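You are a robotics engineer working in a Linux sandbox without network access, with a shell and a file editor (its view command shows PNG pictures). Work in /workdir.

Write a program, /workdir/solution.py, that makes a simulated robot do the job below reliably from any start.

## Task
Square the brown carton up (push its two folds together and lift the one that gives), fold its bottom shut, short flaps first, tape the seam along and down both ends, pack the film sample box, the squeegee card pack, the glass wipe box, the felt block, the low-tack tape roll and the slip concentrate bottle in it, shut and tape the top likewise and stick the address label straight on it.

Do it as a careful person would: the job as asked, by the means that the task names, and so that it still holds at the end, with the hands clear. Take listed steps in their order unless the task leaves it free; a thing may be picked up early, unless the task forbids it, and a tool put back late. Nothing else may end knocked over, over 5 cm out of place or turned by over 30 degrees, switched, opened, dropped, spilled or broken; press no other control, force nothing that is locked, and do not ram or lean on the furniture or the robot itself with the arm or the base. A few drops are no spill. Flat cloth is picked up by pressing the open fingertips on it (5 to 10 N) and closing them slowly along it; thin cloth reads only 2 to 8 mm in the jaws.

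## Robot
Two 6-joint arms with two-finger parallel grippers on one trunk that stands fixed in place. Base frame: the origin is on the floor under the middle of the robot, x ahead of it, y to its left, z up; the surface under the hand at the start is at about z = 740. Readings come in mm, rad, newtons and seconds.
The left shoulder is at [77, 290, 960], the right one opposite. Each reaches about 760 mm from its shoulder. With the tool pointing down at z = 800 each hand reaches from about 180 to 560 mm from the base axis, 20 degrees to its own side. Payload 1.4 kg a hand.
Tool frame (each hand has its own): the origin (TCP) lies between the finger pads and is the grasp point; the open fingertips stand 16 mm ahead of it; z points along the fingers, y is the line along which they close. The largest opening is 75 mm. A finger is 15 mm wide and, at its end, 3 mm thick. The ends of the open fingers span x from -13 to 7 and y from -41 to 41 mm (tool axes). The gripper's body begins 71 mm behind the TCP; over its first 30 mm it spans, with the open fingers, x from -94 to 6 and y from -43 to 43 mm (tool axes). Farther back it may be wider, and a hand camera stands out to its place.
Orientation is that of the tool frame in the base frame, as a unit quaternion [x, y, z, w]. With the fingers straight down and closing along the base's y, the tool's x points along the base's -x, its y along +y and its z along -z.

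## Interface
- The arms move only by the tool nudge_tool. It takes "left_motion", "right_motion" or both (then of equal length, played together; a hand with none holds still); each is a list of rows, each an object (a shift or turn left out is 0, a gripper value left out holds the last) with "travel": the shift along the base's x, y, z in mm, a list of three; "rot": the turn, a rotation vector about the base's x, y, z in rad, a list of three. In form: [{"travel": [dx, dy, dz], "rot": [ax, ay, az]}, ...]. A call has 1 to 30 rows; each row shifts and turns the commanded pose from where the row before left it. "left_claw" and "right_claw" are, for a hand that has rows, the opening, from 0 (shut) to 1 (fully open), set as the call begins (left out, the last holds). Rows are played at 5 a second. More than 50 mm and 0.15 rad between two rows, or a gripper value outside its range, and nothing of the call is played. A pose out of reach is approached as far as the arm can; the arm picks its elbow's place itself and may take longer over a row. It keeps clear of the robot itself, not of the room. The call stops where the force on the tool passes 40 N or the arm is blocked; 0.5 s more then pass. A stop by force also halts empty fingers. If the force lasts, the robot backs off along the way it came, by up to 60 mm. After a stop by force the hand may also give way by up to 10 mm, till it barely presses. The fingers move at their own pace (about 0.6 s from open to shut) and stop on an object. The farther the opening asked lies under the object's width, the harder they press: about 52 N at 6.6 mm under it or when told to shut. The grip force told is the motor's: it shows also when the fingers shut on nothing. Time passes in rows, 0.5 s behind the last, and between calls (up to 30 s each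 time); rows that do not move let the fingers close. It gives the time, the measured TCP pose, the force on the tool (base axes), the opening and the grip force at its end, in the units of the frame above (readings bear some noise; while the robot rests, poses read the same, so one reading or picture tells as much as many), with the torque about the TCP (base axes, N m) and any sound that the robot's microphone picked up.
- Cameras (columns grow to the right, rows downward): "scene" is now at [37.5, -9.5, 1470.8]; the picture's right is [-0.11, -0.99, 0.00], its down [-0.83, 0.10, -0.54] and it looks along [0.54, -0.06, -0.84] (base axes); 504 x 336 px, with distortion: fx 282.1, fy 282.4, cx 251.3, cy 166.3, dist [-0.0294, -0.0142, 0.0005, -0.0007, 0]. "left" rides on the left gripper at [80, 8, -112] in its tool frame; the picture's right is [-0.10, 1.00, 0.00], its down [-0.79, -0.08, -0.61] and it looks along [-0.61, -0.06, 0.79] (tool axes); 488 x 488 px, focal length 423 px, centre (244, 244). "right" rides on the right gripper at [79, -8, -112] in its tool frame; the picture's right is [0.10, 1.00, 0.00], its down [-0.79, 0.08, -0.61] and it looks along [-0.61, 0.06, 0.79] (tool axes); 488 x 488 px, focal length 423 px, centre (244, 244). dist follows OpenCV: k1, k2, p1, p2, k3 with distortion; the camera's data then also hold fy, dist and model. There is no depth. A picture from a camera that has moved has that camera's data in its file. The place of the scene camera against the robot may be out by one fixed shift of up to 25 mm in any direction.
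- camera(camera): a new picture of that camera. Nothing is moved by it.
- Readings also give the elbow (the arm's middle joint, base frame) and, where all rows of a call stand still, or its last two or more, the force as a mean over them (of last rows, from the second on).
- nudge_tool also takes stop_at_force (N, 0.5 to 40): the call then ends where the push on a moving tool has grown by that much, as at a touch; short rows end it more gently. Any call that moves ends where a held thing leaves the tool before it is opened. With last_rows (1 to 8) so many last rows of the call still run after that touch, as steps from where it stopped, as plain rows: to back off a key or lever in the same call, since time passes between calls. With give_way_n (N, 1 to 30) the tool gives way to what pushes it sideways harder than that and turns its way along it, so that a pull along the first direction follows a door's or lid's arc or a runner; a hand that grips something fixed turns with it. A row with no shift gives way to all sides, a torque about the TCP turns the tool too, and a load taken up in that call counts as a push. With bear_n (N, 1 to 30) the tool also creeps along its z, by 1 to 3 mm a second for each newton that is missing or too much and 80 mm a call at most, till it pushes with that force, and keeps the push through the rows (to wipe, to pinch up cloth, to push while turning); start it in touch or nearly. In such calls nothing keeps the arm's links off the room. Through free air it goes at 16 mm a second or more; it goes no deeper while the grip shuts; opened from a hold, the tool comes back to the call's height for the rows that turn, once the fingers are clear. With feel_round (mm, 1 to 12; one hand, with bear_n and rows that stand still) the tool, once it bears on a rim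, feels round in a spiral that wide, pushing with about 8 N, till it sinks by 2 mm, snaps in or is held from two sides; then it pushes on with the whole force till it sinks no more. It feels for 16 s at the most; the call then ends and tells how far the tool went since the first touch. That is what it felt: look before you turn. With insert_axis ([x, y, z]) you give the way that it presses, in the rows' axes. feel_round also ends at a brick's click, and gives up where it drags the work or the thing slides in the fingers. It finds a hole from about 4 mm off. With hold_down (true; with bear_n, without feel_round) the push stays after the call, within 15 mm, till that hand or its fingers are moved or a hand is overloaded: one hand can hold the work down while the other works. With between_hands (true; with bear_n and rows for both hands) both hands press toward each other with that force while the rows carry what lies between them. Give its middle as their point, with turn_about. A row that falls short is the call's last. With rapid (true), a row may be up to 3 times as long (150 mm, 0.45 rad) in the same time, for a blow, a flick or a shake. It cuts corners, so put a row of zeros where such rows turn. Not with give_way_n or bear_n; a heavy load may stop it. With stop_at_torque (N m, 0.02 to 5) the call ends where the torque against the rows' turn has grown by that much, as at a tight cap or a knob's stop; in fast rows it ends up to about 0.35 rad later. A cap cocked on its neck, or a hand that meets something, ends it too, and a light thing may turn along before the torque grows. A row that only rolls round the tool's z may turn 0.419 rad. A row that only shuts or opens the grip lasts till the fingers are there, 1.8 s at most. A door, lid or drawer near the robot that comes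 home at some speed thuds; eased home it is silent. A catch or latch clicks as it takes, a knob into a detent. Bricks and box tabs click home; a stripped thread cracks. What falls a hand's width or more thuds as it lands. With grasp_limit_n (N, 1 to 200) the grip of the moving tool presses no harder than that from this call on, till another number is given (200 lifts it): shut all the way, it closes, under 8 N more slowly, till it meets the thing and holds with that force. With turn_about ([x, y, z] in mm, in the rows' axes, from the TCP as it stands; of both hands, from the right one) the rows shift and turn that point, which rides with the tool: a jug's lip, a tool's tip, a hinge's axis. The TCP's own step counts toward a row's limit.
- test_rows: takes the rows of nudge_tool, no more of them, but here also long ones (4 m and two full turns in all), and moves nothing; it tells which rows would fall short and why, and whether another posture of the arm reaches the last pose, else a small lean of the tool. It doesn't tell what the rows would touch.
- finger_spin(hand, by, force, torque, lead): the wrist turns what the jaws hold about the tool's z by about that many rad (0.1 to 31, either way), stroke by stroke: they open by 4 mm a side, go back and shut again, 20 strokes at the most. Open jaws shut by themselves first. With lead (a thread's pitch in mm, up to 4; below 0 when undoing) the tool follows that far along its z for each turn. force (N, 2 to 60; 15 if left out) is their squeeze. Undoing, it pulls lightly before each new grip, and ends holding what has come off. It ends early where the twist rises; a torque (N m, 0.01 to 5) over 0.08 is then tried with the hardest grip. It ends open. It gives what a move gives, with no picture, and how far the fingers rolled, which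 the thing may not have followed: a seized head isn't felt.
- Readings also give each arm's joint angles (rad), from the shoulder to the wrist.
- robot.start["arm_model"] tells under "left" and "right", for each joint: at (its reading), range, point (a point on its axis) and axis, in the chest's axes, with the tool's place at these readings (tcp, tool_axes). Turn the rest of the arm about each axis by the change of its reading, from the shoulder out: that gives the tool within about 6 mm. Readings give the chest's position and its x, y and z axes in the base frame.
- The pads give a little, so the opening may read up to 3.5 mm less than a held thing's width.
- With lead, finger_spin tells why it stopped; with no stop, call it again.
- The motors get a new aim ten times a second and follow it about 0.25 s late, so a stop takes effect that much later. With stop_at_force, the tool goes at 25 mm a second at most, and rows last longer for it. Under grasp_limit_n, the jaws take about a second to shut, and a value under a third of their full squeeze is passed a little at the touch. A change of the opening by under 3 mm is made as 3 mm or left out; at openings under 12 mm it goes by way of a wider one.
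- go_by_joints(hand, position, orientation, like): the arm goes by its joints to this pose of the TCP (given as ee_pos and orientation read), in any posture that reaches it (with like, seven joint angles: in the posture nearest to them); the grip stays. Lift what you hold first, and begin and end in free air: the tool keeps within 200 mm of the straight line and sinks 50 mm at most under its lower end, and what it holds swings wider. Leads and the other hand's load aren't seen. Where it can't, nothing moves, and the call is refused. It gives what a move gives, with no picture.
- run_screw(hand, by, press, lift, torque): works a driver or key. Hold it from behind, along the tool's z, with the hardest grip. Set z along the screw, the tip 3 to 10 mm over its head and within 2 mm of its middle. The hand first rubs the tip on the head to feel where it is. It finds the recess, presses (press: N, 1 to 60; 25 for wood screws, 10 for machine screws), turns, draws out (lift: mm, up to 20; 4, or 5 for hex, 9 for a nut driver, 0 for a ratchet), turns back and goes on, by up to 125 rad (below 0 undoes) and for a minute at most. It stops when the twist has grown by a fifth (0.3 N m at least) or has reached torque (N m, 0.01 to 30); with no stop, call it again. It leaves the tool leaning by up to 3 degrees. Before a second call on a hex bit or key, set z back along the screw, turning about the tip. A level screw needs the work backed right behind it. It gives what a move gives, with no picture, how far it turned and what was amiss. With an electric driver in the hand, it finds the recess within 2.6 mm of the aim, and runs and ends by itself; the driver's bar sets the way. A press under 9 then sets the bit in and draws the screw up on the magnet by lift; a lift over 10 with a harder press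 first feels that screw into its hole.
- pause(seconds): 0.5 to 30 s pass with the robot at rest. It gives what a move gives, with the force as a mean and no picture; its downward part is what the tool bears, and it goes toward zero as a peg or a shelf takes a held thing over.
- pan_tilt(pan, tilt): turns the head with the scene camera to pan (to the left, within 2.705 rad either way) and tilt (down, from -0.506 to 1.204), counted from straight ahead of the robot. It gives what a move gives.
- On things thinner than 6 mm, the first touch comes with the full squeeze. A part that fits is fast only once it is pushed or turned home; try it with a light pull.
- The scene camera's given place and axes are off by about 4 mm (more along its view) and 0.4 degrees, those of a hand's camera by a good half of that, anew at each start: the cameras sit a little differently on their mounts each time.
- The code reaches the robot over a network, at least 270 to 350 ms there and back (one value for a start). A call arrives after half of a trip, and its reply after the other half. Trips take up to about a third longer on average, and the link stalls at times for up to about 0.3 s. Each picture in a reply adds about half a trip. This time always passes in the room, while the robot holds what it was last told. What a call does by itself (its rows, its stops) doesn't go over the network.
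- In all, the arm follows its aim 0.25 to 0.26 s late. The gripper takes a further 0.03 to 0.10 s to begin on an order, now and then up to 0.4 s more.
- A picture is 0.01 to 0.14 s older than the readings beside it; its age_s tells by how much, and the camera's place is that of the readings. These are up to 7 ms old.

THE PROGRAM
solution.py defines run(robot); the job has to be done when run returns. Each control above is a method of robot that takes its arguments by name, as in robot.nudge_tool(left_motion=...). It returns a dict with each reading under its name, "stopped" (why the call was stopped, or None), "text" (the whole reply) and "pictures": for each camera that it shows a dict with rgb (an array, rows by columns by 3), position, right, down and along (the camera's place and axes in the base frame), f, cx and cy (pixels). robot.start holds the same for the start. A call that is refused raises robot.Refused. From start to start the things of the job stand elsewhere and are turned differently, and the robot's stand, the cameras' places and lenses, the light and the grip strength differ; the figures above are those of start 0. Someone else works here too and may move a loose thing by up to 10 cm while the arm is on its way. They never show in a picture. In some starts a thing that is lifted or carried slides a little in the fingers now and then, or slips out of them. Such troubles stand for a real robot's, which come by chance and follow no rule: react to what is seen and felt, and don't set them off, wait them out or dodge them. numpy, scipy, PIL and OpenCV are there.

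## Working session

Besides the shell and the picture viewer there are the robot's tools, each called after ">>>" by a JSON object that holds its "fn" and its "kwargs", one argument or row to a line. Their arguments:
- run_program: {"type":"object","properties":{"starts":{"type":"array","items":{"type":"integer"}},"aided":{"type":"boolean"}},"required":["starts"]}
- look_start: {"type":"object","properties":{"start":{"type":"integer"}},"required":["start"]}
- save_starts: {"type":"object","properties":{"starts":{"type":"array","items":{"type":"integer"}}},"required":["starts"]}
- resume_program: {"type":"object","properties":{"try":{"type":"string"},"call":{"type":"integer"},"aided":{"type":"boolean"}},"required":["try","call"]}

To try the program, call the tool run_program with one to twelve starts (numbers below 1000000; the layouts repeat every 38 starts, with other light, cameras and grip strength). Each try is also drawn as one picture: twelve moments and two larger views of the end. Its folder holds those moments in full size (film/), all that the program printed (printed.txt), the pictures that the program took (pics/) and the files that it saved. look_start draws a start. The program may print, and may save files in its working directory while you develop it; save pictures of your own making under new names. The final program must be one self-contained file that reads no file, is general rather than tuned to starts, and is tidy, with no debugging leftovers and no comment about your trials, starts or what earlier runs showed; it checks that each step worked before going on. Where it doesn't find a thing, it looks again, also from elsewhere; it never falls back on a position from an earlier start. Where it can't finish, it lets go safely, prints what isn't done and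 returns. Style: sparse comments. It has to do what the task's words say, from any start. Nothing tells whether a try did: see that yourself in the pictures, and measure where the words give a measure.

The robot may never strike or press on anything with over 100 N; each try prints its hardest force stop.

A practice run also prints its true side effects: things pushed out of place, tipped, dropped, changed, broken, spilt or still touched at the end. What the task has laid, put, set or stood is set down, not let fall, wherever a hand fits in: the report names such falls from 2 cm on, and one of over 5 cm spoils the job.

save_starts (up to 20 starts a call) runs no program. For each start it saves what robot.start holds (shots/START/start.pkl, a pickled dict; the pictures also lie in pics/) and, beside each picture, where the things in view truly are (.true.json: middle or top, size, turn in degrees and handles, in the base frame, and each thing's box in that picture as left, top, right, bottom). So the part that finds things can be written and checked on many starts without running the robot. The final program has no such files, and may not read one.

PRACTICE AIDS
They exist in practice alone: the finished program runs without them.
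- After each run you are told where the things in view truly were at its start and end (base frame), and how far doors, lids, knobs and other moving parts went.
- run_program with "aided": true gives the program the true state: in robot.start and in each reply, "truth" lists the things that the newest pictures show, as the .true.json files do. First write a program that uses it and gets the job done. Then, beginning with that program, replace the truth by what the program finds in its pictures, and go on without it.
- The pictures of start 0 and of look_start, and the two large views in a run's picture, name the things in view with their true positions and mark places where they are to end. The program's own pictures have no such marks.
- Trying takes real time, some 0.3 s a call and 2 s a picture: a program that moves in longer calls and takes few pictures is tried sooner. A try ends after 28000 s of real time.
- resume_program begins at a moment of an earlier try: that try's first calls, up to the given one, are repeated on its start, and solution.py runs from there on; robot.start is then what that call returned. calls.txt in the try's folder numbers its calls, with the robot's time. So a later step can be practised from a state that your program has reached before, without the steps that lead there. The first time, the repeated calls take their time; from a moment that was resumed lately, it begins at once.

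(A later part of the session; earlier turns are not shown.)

```bash
cd /workdir; cat src/geom.py src/bot.py
```

```text
import collections
import contextlib
import itertools
import math
import re
import numpy as np
import cv2
from scipy import ndimage, optimize
from scipy.spatial.transform import Rotation

SIDES = ('left', 'right')
SIGN = {'left': 1.0, 'right': -1.0}
OTHER = {'left': 'right', 'right': 'left'}
TABLE = 740.0
EX, EY, EZ = np.eye(3)
rad, deg = math.radians, math.degrees


def vec(*a):
    return np.array(a, float)


def norm(v):
    return float(np.linalg.norm(v))


def unit(v):
    return np.asarray(v, float) / norm(v)


def wrap(a, period=2 * math.pi):
    return (a + period / 2) % period - period / 2


def heading_of(v):
    return math.atan2(v[1], v[0])


def rot(axis, angle):
    return Rotation.from_rotvec(unit(axis) * angle).as_matrix()


def rotvec(R):
    return Rotation.from_matrix(R[:3, :3]).as_rotvec()


def pose(p=(0, 0, 0), R=np.eye(3)):
    T = np.eye(4)
    T[:3, :3], T[:3, 3] = R, p
    return T


def inv(T):
    return pose(-T[:3, :3].T @ T[:3, 3], T[:3, :3].T)


def apply(T, p):
    return np.asarray(p, float) @ T[:3, :3].T + T[:3, 3]


def shifted(T, d):
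    return pose(T[:3, 3] + d, T[:3, :3])


def turned(T, axis, angle, about=None):
    about = T[:3, 3] if about is None else about
    R = rot(axis, angle)
    return pose(about + R @ (T[:3, 3] - about), R @ T[:3, :3])


def blend(A, B, t):
    w = rotvec(B[:3, :3] @ A[:3, :3].T)
    return pose(A[:3, 3] + t * (B[:3, 3] - A[:3, 3]), Rotation.from_rotvec(w * t).as_matrix() @ A[:3, :3])


def facing(z, x):
    """Tool axes with the fingers along z and the camera side towards x."""
    z = unit(z)
    x = unit(np.asarray(x, float) - z * np.dot(x, z))
    return np.column_stack([x, np.cross(z, x), z])


# ---------------------------------------------------------------- arm kinematics

UPPER, FORE, FORE_BEND, WRIST, TOOL = 264.0, 252.2, 0.2402, 73.9, vec(44.0, 0.0, 166.4)
LOW = vec(-2.583, -1.535, 0.035, -1.535, 0.035, -2.059)
HIGH = vec(3.019, 2.059, 3.054, 1.535, 3.106, 2.059)


def arm_points(side, q):
    """Shoulder, elbow, the two wrist points and the tool pose for six joint angles."""
    s = SIGN[side]
    r = vec(math.cos(q[0]), -s * math.sin(q[0]), 0)
    t = np.cross(EZ, r)

    def along(a):
        return r * math.sin(a) + EZ * math.cos(a)
    shoulder = vec(60, s * 300, 960) + 20 * r
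    elbow = shoulder + UPPER * along(q[1])
    wrist = elbow + FORE * along(q[1] + q[2] - FORE_BEND)
    a = q[1] + q[2] + q[3]
    palm = wrist + WRIST * along(a)
    yaw_axis = along(a - math.pi / 2)
    R = rot(yaw_axis, s * (q[4] - math.pi / 2)) @ np.column_stack([-yaw_axis, t, along(a)]) @ rot(EZ, -s * q[5])
    return shoulder, elbow, wrist, palm, pose(palm + R @ TOOL, R)


def solve_arm(side, T):
    """Joint angles for a tool pose and their least distance from a limit (negative: out of reach)."""
    s = SIGN[side]
    R = T[:3, :3]
    w = T[:3, 3] - R @ TOOL - vec(60, s * 300, 960)
    q0 = math.atan2(-s * w[1], w[0])
    r = vec(math.cos(q0), -s * math.sin(q0), 0)
    t = vec(-r[1], r[0], 0)
    z = R[:, 2]
    a = math.atan2(-(z @ r), -z[2]) + math.pi
    a = a - 2 * math.pi if a > 1.6 * math.pi else a
    q4 = math.pi / 2 + s * math.asin(np.clip(z @ t, -1, 1))
    u, v = w @ r - 20 - WRIST * math.sin(a), w[2] - WRIST * math.cos(a)
    c = (u * u + v * v - UPPER ** 2 - FORE ** 2) / (2 * UPPER * FORE)
    bend = math.acos(np.clip(c, -1, 1))
    q1 = math.atan2(u, v) - math.atan2(FORE * math.sin(bend), UPPER + FORE * math.cos(bend))
    q2 = bend + FORE_BEND
    x0 = r * math.cos(a) - EZ * math.sin(a)
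    q5 = -s * math.atan2(-(R[:, 1] @ x0), R[:, 0] @ x0)
    q = vec(q0, q1, q2, a - q1 - q2, q4, q5)
    margin = min((q - LOW).min(), (HIGH - q).min(), bend - 0.15 if c < 1 else 0.85 - c)
    return q, float(margin)


# ---------------------------------------------------------------- motion

class Trouble(Exception):
    pass


TIP = vec(0, 0, 16)
STIFFNESS = vec(80, 80, 80, 10, 10, 10)
LAG = np.radians([0.25, 0.6, 0.55, 0.35, 0.5, 0.4])
PLAY = np.radians([0.16, 0.04, 0.02, 0.04, 0.04, 0.05])
FLEX = np.radians([0.0, -0.05, -0.03, -0.66, -0.95, -0.1])
# An arm's errors: joint zeros, extra flex of four joints, the shift and turn of its foot, and those of its camera.
SKEW_USUAL = np.r_[np.radians([0, 0.3, -0.15]), np.zeros(9), -1.7, 0, rad(-0.88), np.zeros(7)]
SKEW_SPREAD = np.r_[np.radians([0.4, 0.4, 0.35, 2.6, 1.3, 2.4, 0.015, 0.04, 0.15, 0.2]),
                    8, 2.5, 2, np.radians([0.2, 0.35, 0.25]), 1.6, 1.3, 4.5, np.radians([0.15, 0.1, 0.15])]


def small(x):
    return pose(x[:3], Rotation.from_rotvec(x[3:6]).as_matrix())


def twist(T):
    return np.r_[T[:3, 3], rotvec(T)]


def joint_axes(side, q):
    s = SIGN[side]
    shoulder, elbow, wrist, palm, T = arm_points(side, q)
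    t = vec(s * math.sin(q[0]), math.cos(q[0]), 0)
    axes = np.array([-s * EZ, t, t, t, s * unit(np.cross(palm - wrist, t)), -s * T[:3, 2]])
    return np.array([vec(60, s * 300, 960), shoulder, elbow, wrist, palm, palm]), axes, T


def torques(side, q, point, force):
    """Joint torques (N m) made by a force at a point."""
    origins, axes, _ = joint_axes(side, q)
    return (np.cross(point - origins, force) * axes).sum(1) / 1000


def own_weight(side, q):
    shoulder, elbow, wrist, palm, T = arm_points(side, q)
    origins, axes, _ = joint_axes(side, q)
    total = np.zeros(6)
    for count, mass, point in ((2, 1.2, (shoulder + elbow) / 2), (3, 1.0, (elbow + wrist) / 2), (4, 0.45, wrist),
                               (5, 0.4, palm), (6, 0.7, apply(T, (-38, 0, -95)))):
        total[:count] += (np.cross(point - origins, -9.81e-3 * mass * EZ) * axes).sum(1)[:count]
    return total


class Arm:
    """One arm: what it was told, and how its true pose differs from its readings."""

    def __init__(self, side, reading):
        self.side = side
        self.skew = SKEW_USUAL
        self.sent = reading
        self.way = np.zeros(6)
        self.trim = np.zeros(6)
        self.load = (0.0, np.zeros(3))
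        self.press, self.contact = np.zeros(3), TIP
        self.opening, self.holds = 75.0, np.zeros((0, 4))
        self.aim = self.true(reading)

    def balls(self, Q, opening=None, fingers=True):
        hand = hand_balls(self.side, self.opening if opening is None else opening, fingers)
        return arm_balls(self.side, Q, np.r_[hand, self.holds])

    def carried(self, q):
        """Joint torques from the thing in the hand and from the push that is asked for."""
        weight, centre = self.load
        if not weight and not self.press.any():
            return np.zeros(6)
        T = arm_points(self.side, q)[4]
        return torques(self.side, q, apply(T, centre), -weight * EZ) + torques(self.side, q, apply(T, self.contact), -self.press)

    def bent(self, q, skew, way):
        flex = FLEX + np.r_[0, skew[6:10], 0]
        return skew[:6] - flex * (own_weight(self.side, q) + self.carried(q)) - PLAY * way

    def mount(self, skew):
        foot = pose((60, SIGN[self.side] * 300, 960))
        return foot @ small(skew[10:16]) @ inv(foot)

    def true(self, reading, skew=None, way=None):
        skew, way = self.skew if skew is None else skew, self.way if way is None else way
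        q = solve_arm(self.side, reading)[0]
        bent = arm_points(self.side, q + self.bent(q, skew, way))[4]
        return self.mount(skew) @ bent @ inv(arm_points(self.side, q)[4]) @ reading

    def joints(self, T):
        """Motor angles that bring the tool truly to T, and their distance from the limits."""
        q, margin = solve_arm(self.side, inv(self.mount(self.skew)) @ T)
        reach = min(q[2] - FORE_BEND - 0.15, margin if q[2] <= FORE_BEND + 1e-6 else 9)
        q = q - self.bent(q, self.skew, self.way)
        return q, float(min((q - LOW).min(), (HIGH - q).min(), reach))

    def reached(self, q):
        return self.true(arm_points(self.side, q)[4])

    def order(self, T, press):
        """The pose to command next, with friction and load allowed for."""
        step = self.joints(T)[0] - self.joints(self.aim)[0]
        self.way = np.clip(self.way + step / rad(0.15), -1, 1)
        self.trim = self.trim * np.exp(-abs(step) / 0.12)
        self.aim, self.press = T, press
        q = self.joints(T)[0]
        q = q + LAG * self.way + self.trim - np.clip(self.carried(q) / STIFFNESS, -0.43, 0.43)
        self.sent = arm_points(self.side, np.clip(q, LOW + 0.012, HIGH - 0.012))[4]
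        return self.sent


class Bot:
    """Both arms, moved in true base coordinates."""

    def __init__(self, robot):
        self.robot = robot
        self.last = robot.start
        self.arm = {h: Arm(h, self.reading(h)) for h in SIDES}
        self.solids = {}
        self.heard = ''

    def reading(self, h):
        return pose(self.last[h + '_ee_pos'], Rotation.from_quat(self.last[h + '_orientation']).as_matrix())

    def at(self, h):
        return self.arm[h].true(self.reading(h))

    def aim(self, h):
        return self.arm[h].aim

    def width(self, h):
        return self.last[h + '_width']

    def error(self, h):
        return self.at(h)[:3, 3] - self.aim(h)[:3, 3]

    def push(self, h):
        """The outer force on the tool, from how far the joints stand off their aims."""
        arm = self.arm[h]
        q = solve_arm(h, self.reading(h))[0]
        off = (q - solve_arm(h, arm.sent)[0] + LAG * arm.way) * STIFFNESS - arm.carried(q)
        point = apply(self.at(h), arm.contact)
        J = np.column_stack([torques(h, q, point, e) for e in np.eye(3)])
        noise = LAG * STIFFNESS
        return np.linalg.lstsq(J / noise[:, None], off / noise, rcond=None)[0] - arm.press

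    def move(self, left=None, right=None, speed=180.0, spin=0.6, claw=None, rest=0, press=None, least=1, **options):
        """Play lists of poses, both hands in step; returns why it stopped early, or None."""
        paths = {h: [p] if isinstance(p, np.ndarray) else list(p) for h, p in zip(SIDES, (left, right)) if p is not None}
        for h in [*(claw or {}), *(press or {})]:
            paths.setdefault(h, [self.aim(h)])
        tracks = {h: [self.aim(h)] for h in paths}
        for k in range(max(len(p) for p in paths.values())):
            ends = {h: (tracks[h][-1], p[min(k, len(p) - 1)]) for h, p in paths.items()}
            n = max(max(norm(b[:3, 3] - a[:3, 3]) / speed, norm(rotvec(b @ inv(a))) / spin) for a, b in ends.values())
            n = max(1, math.ceil(5 * n - 1e-6), least)
            for h, (a, b) in ends.items():
                tracks[h] += [blend(a, b, (i + 1) / n) for i in range(n)]
        for h, t in tracks.items():
            t += [t[-1]] * rest
            worst = min((self.arm[h].joints(T) for T in t), key=lambda a: a[1])
            if worst[1] < -0.01: print('  !! margin', h, round(worst[1], 2), [round(float(a), 2) for a in worst[0]]) #DEV
        count = len(next(iter(tracks.values()))) - 1
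        chunk = math.ceil(count / math.ceil(count / 26))
        rise = np.minimum(np.arange(count + 1) / (count - rest), 1)[:, None]
        for h in tracks:
            now = self.arm[h].press
            tracks[h] = list(zip(tracks[h], now + rise * (np.asarray((press or {}).get(h, now)) - now)))
        for i in range(0, count, chunk):
            stop = self.play({h: t[i:i + chunk + 1] for h, t in tracks.items()}, claw or {}, options)
            if stop:
                return stop
        return None

    def play(self, tracks, claw, options):
        orders = {h: [self.arm[h].sent] + [self.arm[h].order(*step) for step in t[1:]] for h, t in tracks.items()}
        while len(next(iter(orders.values()))) > 1:
            fine = {h: o[:1] for h, o in orders.items()}
            for k in range(len(next(iter(orders.values()))) - 1):
                n = max(max(norm(o[k + 1][:3, 3] - o[k][:3, 3]) / 49.5, norm(rotvec(o[k + 1] @ inv(o[k]))) / 0.149) for o in orders.values())
                n = max(1, math.ceil(n))
                for h, o in orders.items():
                    fine[h] += [blend(o[k], o[k + 1], (i + 1) / n) for i in range(n)]
            call = {h + '_motion': [{'travel': (B[:3, 3] - A[:3, 3]).tolist(), 'rot': rotvec(B @ inv(A)).tolist()}
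                                    for A, B in zip(o[:30], o[1:31])] for h, o in fine.items()}
            call.update({h + '_claw': float(np.clip(w / 75.0, 0, 1)) for h, w in claw.items()})
            self.last = self.robot.nudge_tool(**call, **options)
            for h, w in claw.items():
                self.arm[h].opening = max(w, min(self.width(h), self.arm[h].opening))
            self.heard += ' '.join(re.findall(r'heard: ([^\n]*)', self.last['text']))
            self.log(tracks) #DEV
            stop = self.last['stopped'] or ('out of reach' if 'out of reach' in self.last['text'] else None)
            if not stop and any(norm(self.push(h)) > 18 + norm(self.last[h + '_contact_force']) for h in SIDES):
                stop = 'the push gave way'
            if not stop:
                orders = {h: o[30:] for h, o in fine.items()}
            elif 'left the tool' in stop and not any(self.arm[h].load[0] for h in tracks):
                row = int(re.search(r'row (\d+)', stop)[1])
                orders = {h: [self.reading(h)] + o[min(row, len(o) - 1):] for h, o in fine.items()}
            else:
                for h in SIDES if re.search('blocked|gave way', stop) else tracks:
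                    self.resync(h)
                return stop
        return None

    def pause(self, seconds):
        self.last = self.robot.pause(seconds=seconds)

    def resync(self, h):
        arm = self.arm[h]
        arm.sent, arm.way, arm.trim, arm.press = self.reading(h), np.zeros(6), np.zeros(6), np.zeros(3)
        arm.aim = self.at(h)

    def settle(self, *hands, within=1.5, tries=3):
        """In free air: trim the orders till the hands are where they were sent."""
        for _ in range(tries):
            off = [h for h in hands if norm(self.error(h)) > within]
            if not off:
                break
            for h in off:
                arm = self.arm[h]
                arm.trim = np.clip(arm.trim + 0.8 * (arm.joints(arm.aim)[0] - solve_arm(h, self.reading(h))[0]), -0.15, 0.15)
            self.move(**{h: self.aim(h) for h in off})

    def posture(self, h, T=None):
        return solve_arm(h, self.aim(h) if T is None else T)[0]

    def gaps(self, h, Q, skip=(), other=None, opening=None, instead=None):
        """Least distance of an arm from the room and from the other arm, for each posture."""
        mine = centres, radii = self.arm[h].balls(Q, opening, 'fingers' not in skip)
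        solids = [s for name, group in {**self.solids, **(instead or {})}.items() if name not in skip for s in group]
        gap = (distances(centres, solids) - radii).min(1)
        gap = np.minimum(gap, (distances(centres[:, 2:], BODY) - radii[2:]).min(1) - 5)
        gap = np.minimum(gap, ball_gaps((centres[:, :2], radii[:2]), (centres[:, 9:], radii[9:])))
        if 'table' not in skip:
            gap = np.minimum(gap, (centres[..., 2] - radii).min(1) - TABLE)
        if 'arm' not in skip:
            gap = np.minimum(gap, ball_gaps(mine, self.arm[OTHER[h]].balls(self.posture(OTHER[h]) if other is None else other)) - 5)
        return gap

    def merit(self, h, poses, enough=25.0, **how):
        """How well an arm can take these poses, in mm of clearance; negative where it cannot."""
        solved = [self.arm[h].joints(T) for T in poses]
        slack = min(m for _, m in solved) - 0.03
        if slack < 0:
            return 100 * slack - 100
        return min(float(self.gaps(h, np.array([self.posture(h, T) for T in poses]), **how).min()), 200 * slack, enough)

    def travel(self, left=None, right=None, claw=None, clear=28.0, speed=240.0):
        """Go to poses through free air, round whatever is known to stand in the way."""
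        goals = {h: T for h, T in zip(SIDES, (left, right)) if T is not None}
        claw = claw or {}
        ends = {h: (self.posture(h), self.posture(h, T)) for h, T in goals.items()}

        def test(h, other=None):
            opening = max(self.arm[h].opening, claw.get(h, 0))
            (a, b), need = ends[h], self.gaps(h, np.array(ends[h]), other=other, opening=opening) - 1
            limit = min(0.12, *[(np.minimum(q - LOW, HIGH - q)).min() - 1e-3 for q in ends[h]])

            def free(Q):
                least = np.minimum(*[k + 0.2 * np.linalg.norm((Q - q) * REACH, axis=1) for k, q in zip(need, (a, b))])
                inside = (np.minimum(Q - LOW, HIGH - Q).min(1) > limit) & (Q[:, 2] > min(0.5, a[2], b[2]) - 1e-3)
                return inside & (self.gaps(h, Q, other=other, opening=opening) > np.minimum(clear, least))
            return free
        for order in [list(goals), list(goals)[::-1]][:len(goals)]:
            ways, other = {}, None
            for h in order:
                blocked = self.gaps(h, ends[h][1], skip=[*self.solids, 'table'], other=other)[0] < -3
                ways[h] = None if blocked else find_way(*ends[h], test(h, other))
                other = ends[h][1]
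            if all(ways.values()):
                break
        else:
            raise Trouble('no free way for the %s arm' % ' and '.join(goals))
        paths = {h: self.rows_along(h, ways[h], goals[h], speed) for h in order}
        if len(paths) == 2:
            n = max(map(len, paths.values()))
            both = {h: p + p[-1:] * (n - len(p)) for h, p in paths.items()}
            gaps = ball_gaps(*[self.arm[h].balls(np.array([self.posture(h, T) for T in p])) for h, p in both.items()])
            if gaps.min() > min(50.0, gaps[0] - 1, gaps[-1] - 1):
                return self.move(**both, claw=claw, speed=245, spin=0.745)
        for h, path in paths.items():
            stop = self.move(**{h: path}, claw={k: w for k, w in claw.items() if k == h}, speed=245, spin=0.745)
            if stop:
                return stop
        return None

    def rows_along(self, h, way, goal, speed):
        """Poses a row apart along a joint-space path, easing off at its corners."""
        poses = []
        for a, b in zip(way, way[1:]):
            Ts = [arm_points(h, q)[4] for q in np.linspace(a, b, 9)]
            n = 8 * max(max(norm(B[:3, 3] - A[:3, 3]), 300 * norm(rotvec(B @ inv(A)))) for A, B in zip(Ts, Ts[1:])) / (0.17 * speed)
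            steps = np.linspace(0, 1, math.ceil(n + 1e-6) + 1)[1:]
            poses += [arm_points(h, a + (b - a) * t)[4] for t in steps]
        return poses[:-1] + [goal]
```

```bash
cd /workdir; cat src/job.py src/plan.py src/room.py src/shapes.py
```

```text
# ---------------------------------------------------------------- the job

class Job(Looking, Planning, Squaring, Folding, Taping, Turning, Packing, Labelling):
    def __init__(self, robot):
        self.bot = Bot(robot)
        self.scene_error = np.zeros(6)
        self.goods = all_goods()
        self.box = self.gun = self.gun_home = self.label = self.bounds = None
        self.taped, self.done = set(), []

    def retire(self):
        b = self.bot
        away = {h: self.aside(h) for h in SIDES if norm(b.aim(h)[:3, 3] - self.aside(h)[:3, 3]) > 40}
        if away:
            self.together(**away)

    def stirred(self):
        """Look whether the carton still is where it was."""
        before = self.box.pose
        if self.survey():
            return abs(twist(inv(before) @ self.box.pose) * (1, 1, 1, 150, 150, 150)).max() > 6
        self.take_stock()
        return True

    def begin(self):
        b = self.bot
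        b.solids['unknown'] = [block(np.eye(4), (200, -800, 700), (900, 800, 815))]
        b.solids['poster'] = [block(np.eye(4), (600, -450, TABLE), (950, 450, 1010))]
        b.last = b.robot.pan_tilt(pan=0.0, tilt=1.0)
        b.travel(left=self.aside('left'), right=self.aside('right'), claw={'left': 75, 'right': 75})
        view = self.look('scene')
        self.bounds = table_bounds(view)
        b.solids['poster'] = spot_poster(view, self.bounds) or b.solids['poster']
        self.find_flat()
        self.calibrate()
        del b.solids['unknown']
        self.take_stock()

    def upper_end(self):
        return next((end for end in END if END[end] * self.box.pose[2, 2] > 0.7), None)

    def square_up(self):
        for _ in range(10):
            shear = deg(self.box.shear)
            if shear > 79:
                return
            if shear > 32:
                self.set_square(140)
                continue
            goal = self.flat_spot()
            if shear < 10 and norm(self.flat_change(goal) * (1, 1, 150)) > 20:
                self.slide_flat(goal)
            else:
                self.open_flat()
        raise Trouble('the carton does not stay square')

    def set_up(self, end, spot):
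        """Get the carton to stand on a spot with one end up."""
        for _ in range(8):
            if self.upper_end() == end:
                return
            if self.upper_end():
                self.lay_down()
            else:
                offsets = [vec(0, 0, 0), vec(0, 0, -0.14), vec(-20, 0, 0), vec(15, -15, -0.14)]
                self.stand_up(end, [(0.25 * norm(d * (1, 1, 150)), standing(*(spot + d + (0, 0, half)), end).pose) for d in offsets for half in (0, math.pi)])
        raise Trouble('could not stand the carton up')

    def bring(self, spot):
        for _ in range(4):
            change = spot - place_of(self.box.pose)
            change[2] = wrap(change[2], math.pi)
            if norm(change * (1, 1, 150)) < 20:
                return
            self.move_box(shifted(turned(self.box.pose, EZ, change[2]), (*change[:2], 0)))

    def shut(self, end):
        box = self.box
        near, far = sorted(SHORT, key=lambda w: -box.crease(w, end)[1, 3])
        first, second = sorted(LONG, key=lambda w: box.crease(w, end)[0, 3])
        for wall in (far, near):
            self.press_flap(wall, end, dwell=2)
        self.break_crease(far, end, 30 if end == 'top' else 36, 22, dwell=6)
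        self.ck('short ' + end) #DEV
        self.press_flap(first, end, pinned=near)
        self.press_flap(second, end, pinned=first)

    def seal(self, end):
        self.take_gun()
        self.ck('gun ' + end) #DEV
        self.tape(end)

    def put_label(self):
        for _ in range(4):
            held = self.take_label()
            if held:
                self.stick_label(*held)
                self.dab_label(held[1])
                return
        raise Trouble('could not take the label')

    def steps(self):
        yield 'look round', self.begin
        yield 'plan the work', self.choose_spots
        yield 'make room', self.clear_table
        yield 'square the carton up', self.square_up
        yield 'stand it bottom up', lambda: self.set_up('bottom', self.tape_spot)
        yield 'fold the bottom', lambda: self.shut('bottom')
        yield 'tape the bottom', lambda: self.seal('bottom')
        yield 'turn it over', lambda: self.set_up('top', self.pack_spot)
        for good in self.goods:
            yield good.name, lambda good=good: self.pack(good)
        yield 'move it to be taped', lambda: self.bring(self.tape_spot)
        yield 'fold the top', lambda: self.shut('top')
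        yield 'tape the top', lambda: self.seal('top')
        yield 'put the tape gun back', self.return_gun
        yield 'address label', self.put_label
        yield 'clear the hands', self.retire

    def work(self, until=None):
        for name, step in self.steps():
            if name not in self.done:
                step()
                self.done.append(name)
                self.ck(name) #DEV
            if name == until: return #DEV


# ---------------------------------------------------------------- laying out the work

def standing(x, y, yaw, end):
    """The square carton on the table with one end up; with the top up its bottom is shut."""
    box = Carton(level(x, y, yaw) @ pose(R=rot(EY, math.pi * (end == 'bottom'))), math.pi / 2)
    box.flaps.update({(wall, 'bottom'): math.pi / 2 * (end == 'top') for wall in RIM})
    return box.settled()


def lazy_best(rough, exact):
    """The best of (bound, item) options by a costly score that never exceeds the bound."""
    best = (-1e3, None)
    for bound, item in sorted(rough, key=lambda o: -o[0])[:60]:
        if bound > best[0]:
            best = max(best, (exact(bound, item), item), key=lambda o: o[0])
    return best


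class Planning:
    @contextlib.contextmanager
    def supposing(self, box, without=(), gun=False):
        """Plan as if the carton stood elsewhere and the named things were gone, or the gun in the hand."""
        b, arm = self.bot, self.bot.arm['right']
        kept = self.box, b.solids, arm.holds
        self.box, arm.holds = box, gun_balls(WORK_GRIP) if gun else arm.holds
        b.solids = {**{name: group for name, group in b.solids.items() if name not in without}, 'carton': box.solids()}
        try:
            yield
        finally:
            self.box, b.solids, arm.holds = kept

    def on_table(self, points):
        return min((points[:, :2] - np.maximum(self.bounds[0], (200, -900))).min(), (self.bounds[1] - points[:, :2]).min()) - 10

    def standing_room(self, box, overhang):
        points = beads(box.solids(), 50)[:, :3]
        fixed = [solid for name in ('poster', 'feeder') for solid in self.bot.solids.get(name, [])]
        return min(distances(points, fixed).min() - 25, self.on_table(points) + overhang, 25)

    def choose_spots(self):
        """Choose where the carton is to stand for folding and taping, and where for packing."""
        b, loose = self.bot, ['gun'] + [good.name for good in self.goods]

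        def taping(spot, thorough):
            scores = []
            for end in END:
                with self.supposing(standing(*spot, end), loose, gun=True):
                    S = self.seam(end)
                    scores += [b.merit('right', self.tape_path(S), skip=['arm', 'carton'], opening=22), self.standing_room(self.box, 40)]
                    if thorough:
                        scores += [max(o[0] for o in self.side_hold(S)) + 8, b.merit('left', [self.seam_hold(S, 80)], skip=['arm', 'carton'])]
            return min(*scores, 18) - 0.07 * norm((spot - (440, -80, rad(136))) * (1, 1, 250))
        spots = [vec(x, y, rad(a)) for x in range(400, 521, 20) for y in range(-150, 11, 20) for a in (124, 131, 138, 145)]
        self.tape_spot, = self.choose([lazy_best([(taping(spot, False), spot) for spot in spots], lambda _, spot: taping(spot, True))], 'tape the carton here', -10)

        def packing():
            for bearing in np.radians(range(-44, -14, 3)):
                spot = vec(60 + 413 * math.cos(bearing), 300 + 413 * math.sin(bearing), bearing + math.pi)
                yield self.standing_room(standing(*spot, 'top'), 75) - 0.3 * abs(deg(bearing) + 39), spot
        self.pack_spot, = self.choose(packing(), 'pack the carton here', -15)
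        self.flat_goal = self.flat_spot(loose[1:])
        print('   spots', self.flat_goal * (1, 1, 57.3), self.tape_spot * (1, 1, 57.3), self.pack_spot * (1, 1, 57.3)) #DEV

    def work_zone(self):
        """Balls that fill the room which the carton and the hands have yet to sweep."""
        boxes, stations, balls = [standing(*self.pack_spot, 'top')], [self.tape_spot], []
        if self.box.shear < rad(70):
            here, F = place_of(self.box.pose), self.ground(lying(*self.flat_goal).pose)
            boxes += [lying(*(here + t * self.flat_change(self.flat_goal))) for t in np.linspace(0, 1, 5)] + [lying_on(F, a) for a in (90, 140)]
            stations.append(F[:3, 3])
            for h, T in (('left', prop(8, 25)), ('left', prop(8, 40)), ('left', shifted(prop(8, 40), (-35, 0, 12))), ('right', raiser(16, 2))):
                hand = hand_balls(h, 0)
                balls.append(np.c_[apply(F @ T, hand[:, :3]), hand[:, 3]])
        if 'top' not in self.done and self.upper_end() != 'top':
            boxes += [standing(*(self.tape_spot + t * (self.pack_spot - self.tape_spot)), 'top') for t in (0.3, 0.6)]
            balls.append([(*spot[:2], TABLE + 50, 160) for spot in np.linspace(stations[0], stations[-1], 4)])
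        return np.concatenate(balls + [beads(box.solids(), 30) for box in boxes])

    def off_work(self, solids):
        return (distances(self.zone[:, :3], solids) - self.zone[:, 3]).min() - 12

    def clear_table(self):
        """Move those goods aside that lie in the carton's way, or that the left hand could not get at later."""
        given_up = collections.Counter()
        for _ in range(20):
            self.zone, amiss = self.work_zone(), []
            for good in self.goods:
                others = [other.name for other in self.goods if other is not good]
                with self.supposing(standing(*self.pack_spot, 'top'), others):
                    remote = self.any_grip(good)[0] < -6
                if given_up[good.name] < 3 and (remote or self.off_work([good.solid()]) < 0):
                    amiss.append((min(self.any_grip(good)[0], 0) + 0.02 * good.pose[1, 3] - 100 * given_up[good.name], good))
            if not amiss:
                return
            good = max(amiss, key=lambda o: o[0])[1]
            print('   clearing', good.name, good.pose[:2, 3]) #DEV
            try:
                self.shift_good(good)
            except Trouble as why:
                print('   clearing failed:', why) #DEV
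                given_up[good.name] += 1


# ---------------------------------------------------------------- keeping clear

BODY = [(pose((-30, 0, 700)), vec(200, 410, 170)), (pose((0, 0, 1200)), vec(45, 45, 400))] + [(pose((70, y, 940)), vec(58, 58, 80)) for y in (300, -300)]
REACH = vec(450, 450, 350, 220, 190, 110)


def block(T, low, high):
    """A solid box given by two corners in the frame T."""
    low, high = np.asarray(low, float), np.asarray(high, float)
    return T @ pose((low + high) / 2), abs(high - low) / 2


def beads(solids, size):
    """Balls that fill the solids: rows of x, y, z, radius."""
    out = []
    for T, half in solids:
        n = np.maximum(1, np.round(2 * half / size)).astype(int)
        cells = np.stack(np.meshgrid(*[(2 * np.arange(k) + 1) / k - 1 for k in n]), -1).reshape(-1, 3) * half
        out += [np.c_[apply(T, cells), np.full(len(cells), 0.8 * norm(half / n))]]
    return np.concatenate(out)


def hand_balls(side, opening, fingers=True):
    w, c = opening / 2, 8 * SIGN[side]
    balls = [(-44, 0, -135, 32), (-44, 0, -105, 33), (5, c, -122, 11), (30, c, -120, 11), (55, c, -118, 11), (86, c, -118, 19)]
    for s in (-1, 1):
        balls += [(x, 24 * s, -72, 25) for x in (-72, -44, -16)] + [(x, s * (w + 12), -52, 17) for x in (-72, -40, -8)]
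        balls += [(-8, s * (w + 6), -27, 15), (-32, s * (w + 4), -31, 11), (-6, s * (w + 1), -6, 10), (0, s * w, 10, 6)] * fingers
    return np.array(balls, float)


def arm_balls(side, Q, tool):
    """Centres and radii of the balls that stand for an arm, for many postures at once."""
    s = SIGN[side]
    q = np.atleast_2d(Q).T[..., None]
    r = np.cos(q[0]) * EX - s * np.sin(q[0]) * EY
    t = s * np.sin(q[0]) * EX + np.cos(q[0]) * EY

    def along(a):
        return r * np.sin(a) + EZ * np.cos(a)
    shoulder = vec(60, s * 300, 960) + 20 * r
    elbow = shoulder + UPPER * along(q[1])
    knee = elbow + 60 * along(q[1] + q[2] - math.pi / 2)
    wrist = elbow + FORE * along(q[1] + q[2] - FORE_BEND)
    a, yaw, roll = q[1] + q[2] + q[3], s * (q[4] - math.pi / 2), -s * q[5]
    link, back = along(a), along(a - math.pi / 2)
    palm = wrist + WRIST * link
    across, z = t * np.cos(yaw) - link * np.sin(yaw), link * np.cos(yaw) + t * np.sin(yaw)
    axes = np.stack([across * np.sin(roll) - back * np.cos(roll), across * np.cos(roll) + back * np.sin(roll), z], 1)
    links = [(shoulder + (elbow - shoulder) * k, 42) for k in (0.5, 0.75)] + [(elbow, 48), (knee, 42)]
    links += [(knee + (wrist - knee) * k, 33) for k in (0.2, 0.4, 0.6, 0.8, 1)]
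    links += [((wrist + palm) / 2, 33), (palm, 35), (palm + 45 * back, 32), (palm + 72 * back, 33)]
    centres = np.concatenate([np.stack([p for p, _ in links], 1), palm[:, None] + (tool[:, :3] + TOOL) @ axes], 1)
    return centres, np.r_[[k for _, k in links], tool[:, 3]]


def distances(points, solids):
    """Distance of each point from the nearest solid (negative inside)."""
    best = np.full(points.shape[:-1], 1e3)
    for T, half in solids:
        d = abs((points - T[:3, 3]) @ T[:3, :3]) - half
        best = np.minimum(best, np.sqrt((np.maximum(d, 0) ** 2).sum(-1)) + np.minimum(d.max(-1), 0))
    return best


def ball_gaps(first, second):
    (a, ra), (b, rb) = first, second
    d = (a * a).sum(-1)[:, :, None] + (b * b).sum(-1)[:, None] - 2 * a @ b.transpose(0, 2, 1)
    return (np.sqrt(np.maximum(d, 0)) - ra[:, None] - rb).min((1, 2))


def line(a, b, step=18.0):
    return np.linspace(a, b, 2 + int(norm((b - a) * REACH) / step))


def find_way(start, goal, free):
    """Joint-space corners of a path from start to goal on which free() holds, or None."""
    def joins(a, b):
        return free(line(a, b)).all()
    if joins(start, goal):
        return [start, goal]
    rng = np.random.default_rng(1)
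    trees = [([start], [-1]), ([goal], [-1])]

    def grow(tree, target):
        nodes, parents = tree
        k = int(np.argmin((((np.array(nodes) - target) * REACH) ** 2).sum(1)))
        steps = line(nodes[k], target)[:40]
        good = int(np.argmin(np.r_[free(steps), False])) - 1
        if good < 1:
            return False
        for i in [*range(6, good, 6), good]:
            nodes.append(steps[i])
            parents.append(k)
            k = len(nodes) - 1
        return np.allclose(nodes[-1], target)

    def branch(tree):
        k, out = len(tree[0]) - 1, []
        while k >= 0:
            out.append(tree[0][k])
            k = tree[1][k]
        return out
    for n in range(900):
        spread = 0.3 + n / 400
        target = start + (goal - start) * rng.random() + rng.normal(size=6) * spread
        size = len(trees[n % 2][0])
        grow(trees[n % 2], np.clip(target, LOW + 0.1, HIGH - 0.1))
        if len(trees[n % 2][0]) > size and grow(trees[1 - n % 2], trees[n % 2][0][-1]):
            path = branch(trees[0])[::-1] + branch(trees[1])[1:]
            break
    else:
        return None
    for _ in range(60):
        if len(path) < 3:
            break
        i, j = sorted(rng.choice(len(path) - 1, 2, replace=False))
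        a, b = (path[k] + (path[k + 1] - path[k]) * rng.random() for k in (i, j))
        if joins(a, b):
            path = path[:i + 1] + [a, b] + path[j + 1:]
    k = 0
    while k + 2 < len(path):
        if joins(path[k], path[k + 2]):
            del path[k + 1]
        else:
            k += 1
    return path


# ---------------------------------------------------------------- the things

LENGTH, WIDTH, FLAP, BOARD = 220.0, 150.0, 75.5, 3.5
RIM = {'front': 50.5, 'back': 50.5, 'left': 46.8, 'right': 46.8}
END = {'top': 1.0, 'bottom': -1.0}
SHORT, LONG = ('left', 'right'), ('front', 'back')


def wall_frames(B, shear):
    """For each wall its inner face's frame (x along it, y outward, z to the top) and its length."""
    across = vec(-math.cos(shear), math.sin(shear), 0)
    out = {}
    for name, middle, along, size in (('front', across * WIDTH / 2, EX, LENGTH), ('back', -across * WIDTH / 2, -EX, LENGTH),
                                      ('left', -EX * LENGTH / 2, across, WIDTH), ('right', EX * LENGTH / 2, -across, WIDTH)):
        out[name] = B @ pose(middle, np.column_stack([along, np.cross(EZ, along), EZ])), size
    return out


def flap_frame(W, wall, end, angle):
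    """A flap's frame at its crease: y outward, z to its free edge."""
    return W @ pose((0, 0, END[end] * RIM[wall]), rot(EY, 0 if end == 'top' else math.pi) @ rot(EX, angle))


class Carton:
    """Where the carton is (x to its right wall, z to its top), how square, and how its flaps stand."""

    def __init__(self, B, shear):
        self.pose, self.shear = B, shear
        self.flaps = {(wall, end): 0.0 for wall in RIM for end in END}

    def crease(self, wall, end, angle=0.0):
        return flap_frame(wall_frames(self.pose, self.shear)[wall][0], wall, end, angle)

    def flap(self, wall, end):
        half = LENGTH / 2 - 1.5 if wall in LONG else WIDTH / 2 - 3
        return block(self.crease(wall, end, self.flaps[wall, end]), (-half, 0, 0), (half, BOARD, FLAP))

    def solids(self, but=()):
        walls = [block(W, (-size / 2, 0, -RIM[wall]), (size / 2, BOARD, RIM[wall]))
                 for wall, (W, size) in wall_frames(self.pose, self.shear).items()]
        return walls + [self.flap(*key) for key in self.flaps if key not in but]

    def prisms(self):
        return [cuboid(*solid) for solid in self.solids()]

    def moved(self, B, shear=None, flaps=()):
        other = Carton(B, self.shear if shear is None else shear)
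        other.flaps = {**self.flaps, **dict(flaps)}
        return other

    def settled(self):
        """The carton as it would rest on the table."""
        corners = np.concatenate(corners_of(self.prisms()))
        return self.moved(shifted(self.pose, (TABLE - corners[:, 2].min()) * EZ))


FLAT_SHEAR = rad(2.2)
LYING = np.column_stack([EX, -EZ, EY])


def lying(x, y, yaw, shear=FLAT_SHEAR):
    return Carton(pose((x, y, TABLE + BOARD + WIDTH / 2 * math.sin(shear)), rot(EZ, yaw) @ LYING), shear)


def flat_carton(B):
    """The flat carton with the creases and slots of its upper side."""
    box = Carton(B, FLAT_SHEAR)
    walls = wall_frames(B, FLAT_SHEAR)
    lines = [Groove(walls[w][0], (5 - walls[w][1] / 2, BOARD, s * RIM[w]), (walls[w][1] / 2 - 5, BOARD, s * RIM[w])) for w in ('left', 'back') for s in (1, -1)]
    lines += [Groove(walls['back'][0], (LENGTH / 2 + dx, BOARD, low), (LENGTH / 2 + dx, BOARD, high)) for dx, low, high in ((0.7, 56, 118), (0.7, -56, -118), (0, -42, 42))]
    return box.prisms() + lines


def level(x, y, yaw, z=TABLE):
    return pose((x, y, z), rot(EZ, yaw))


def place_of(T):
    return vec(T[0, 3], T[1, 3], heading_of(T[:3, 0]))
```

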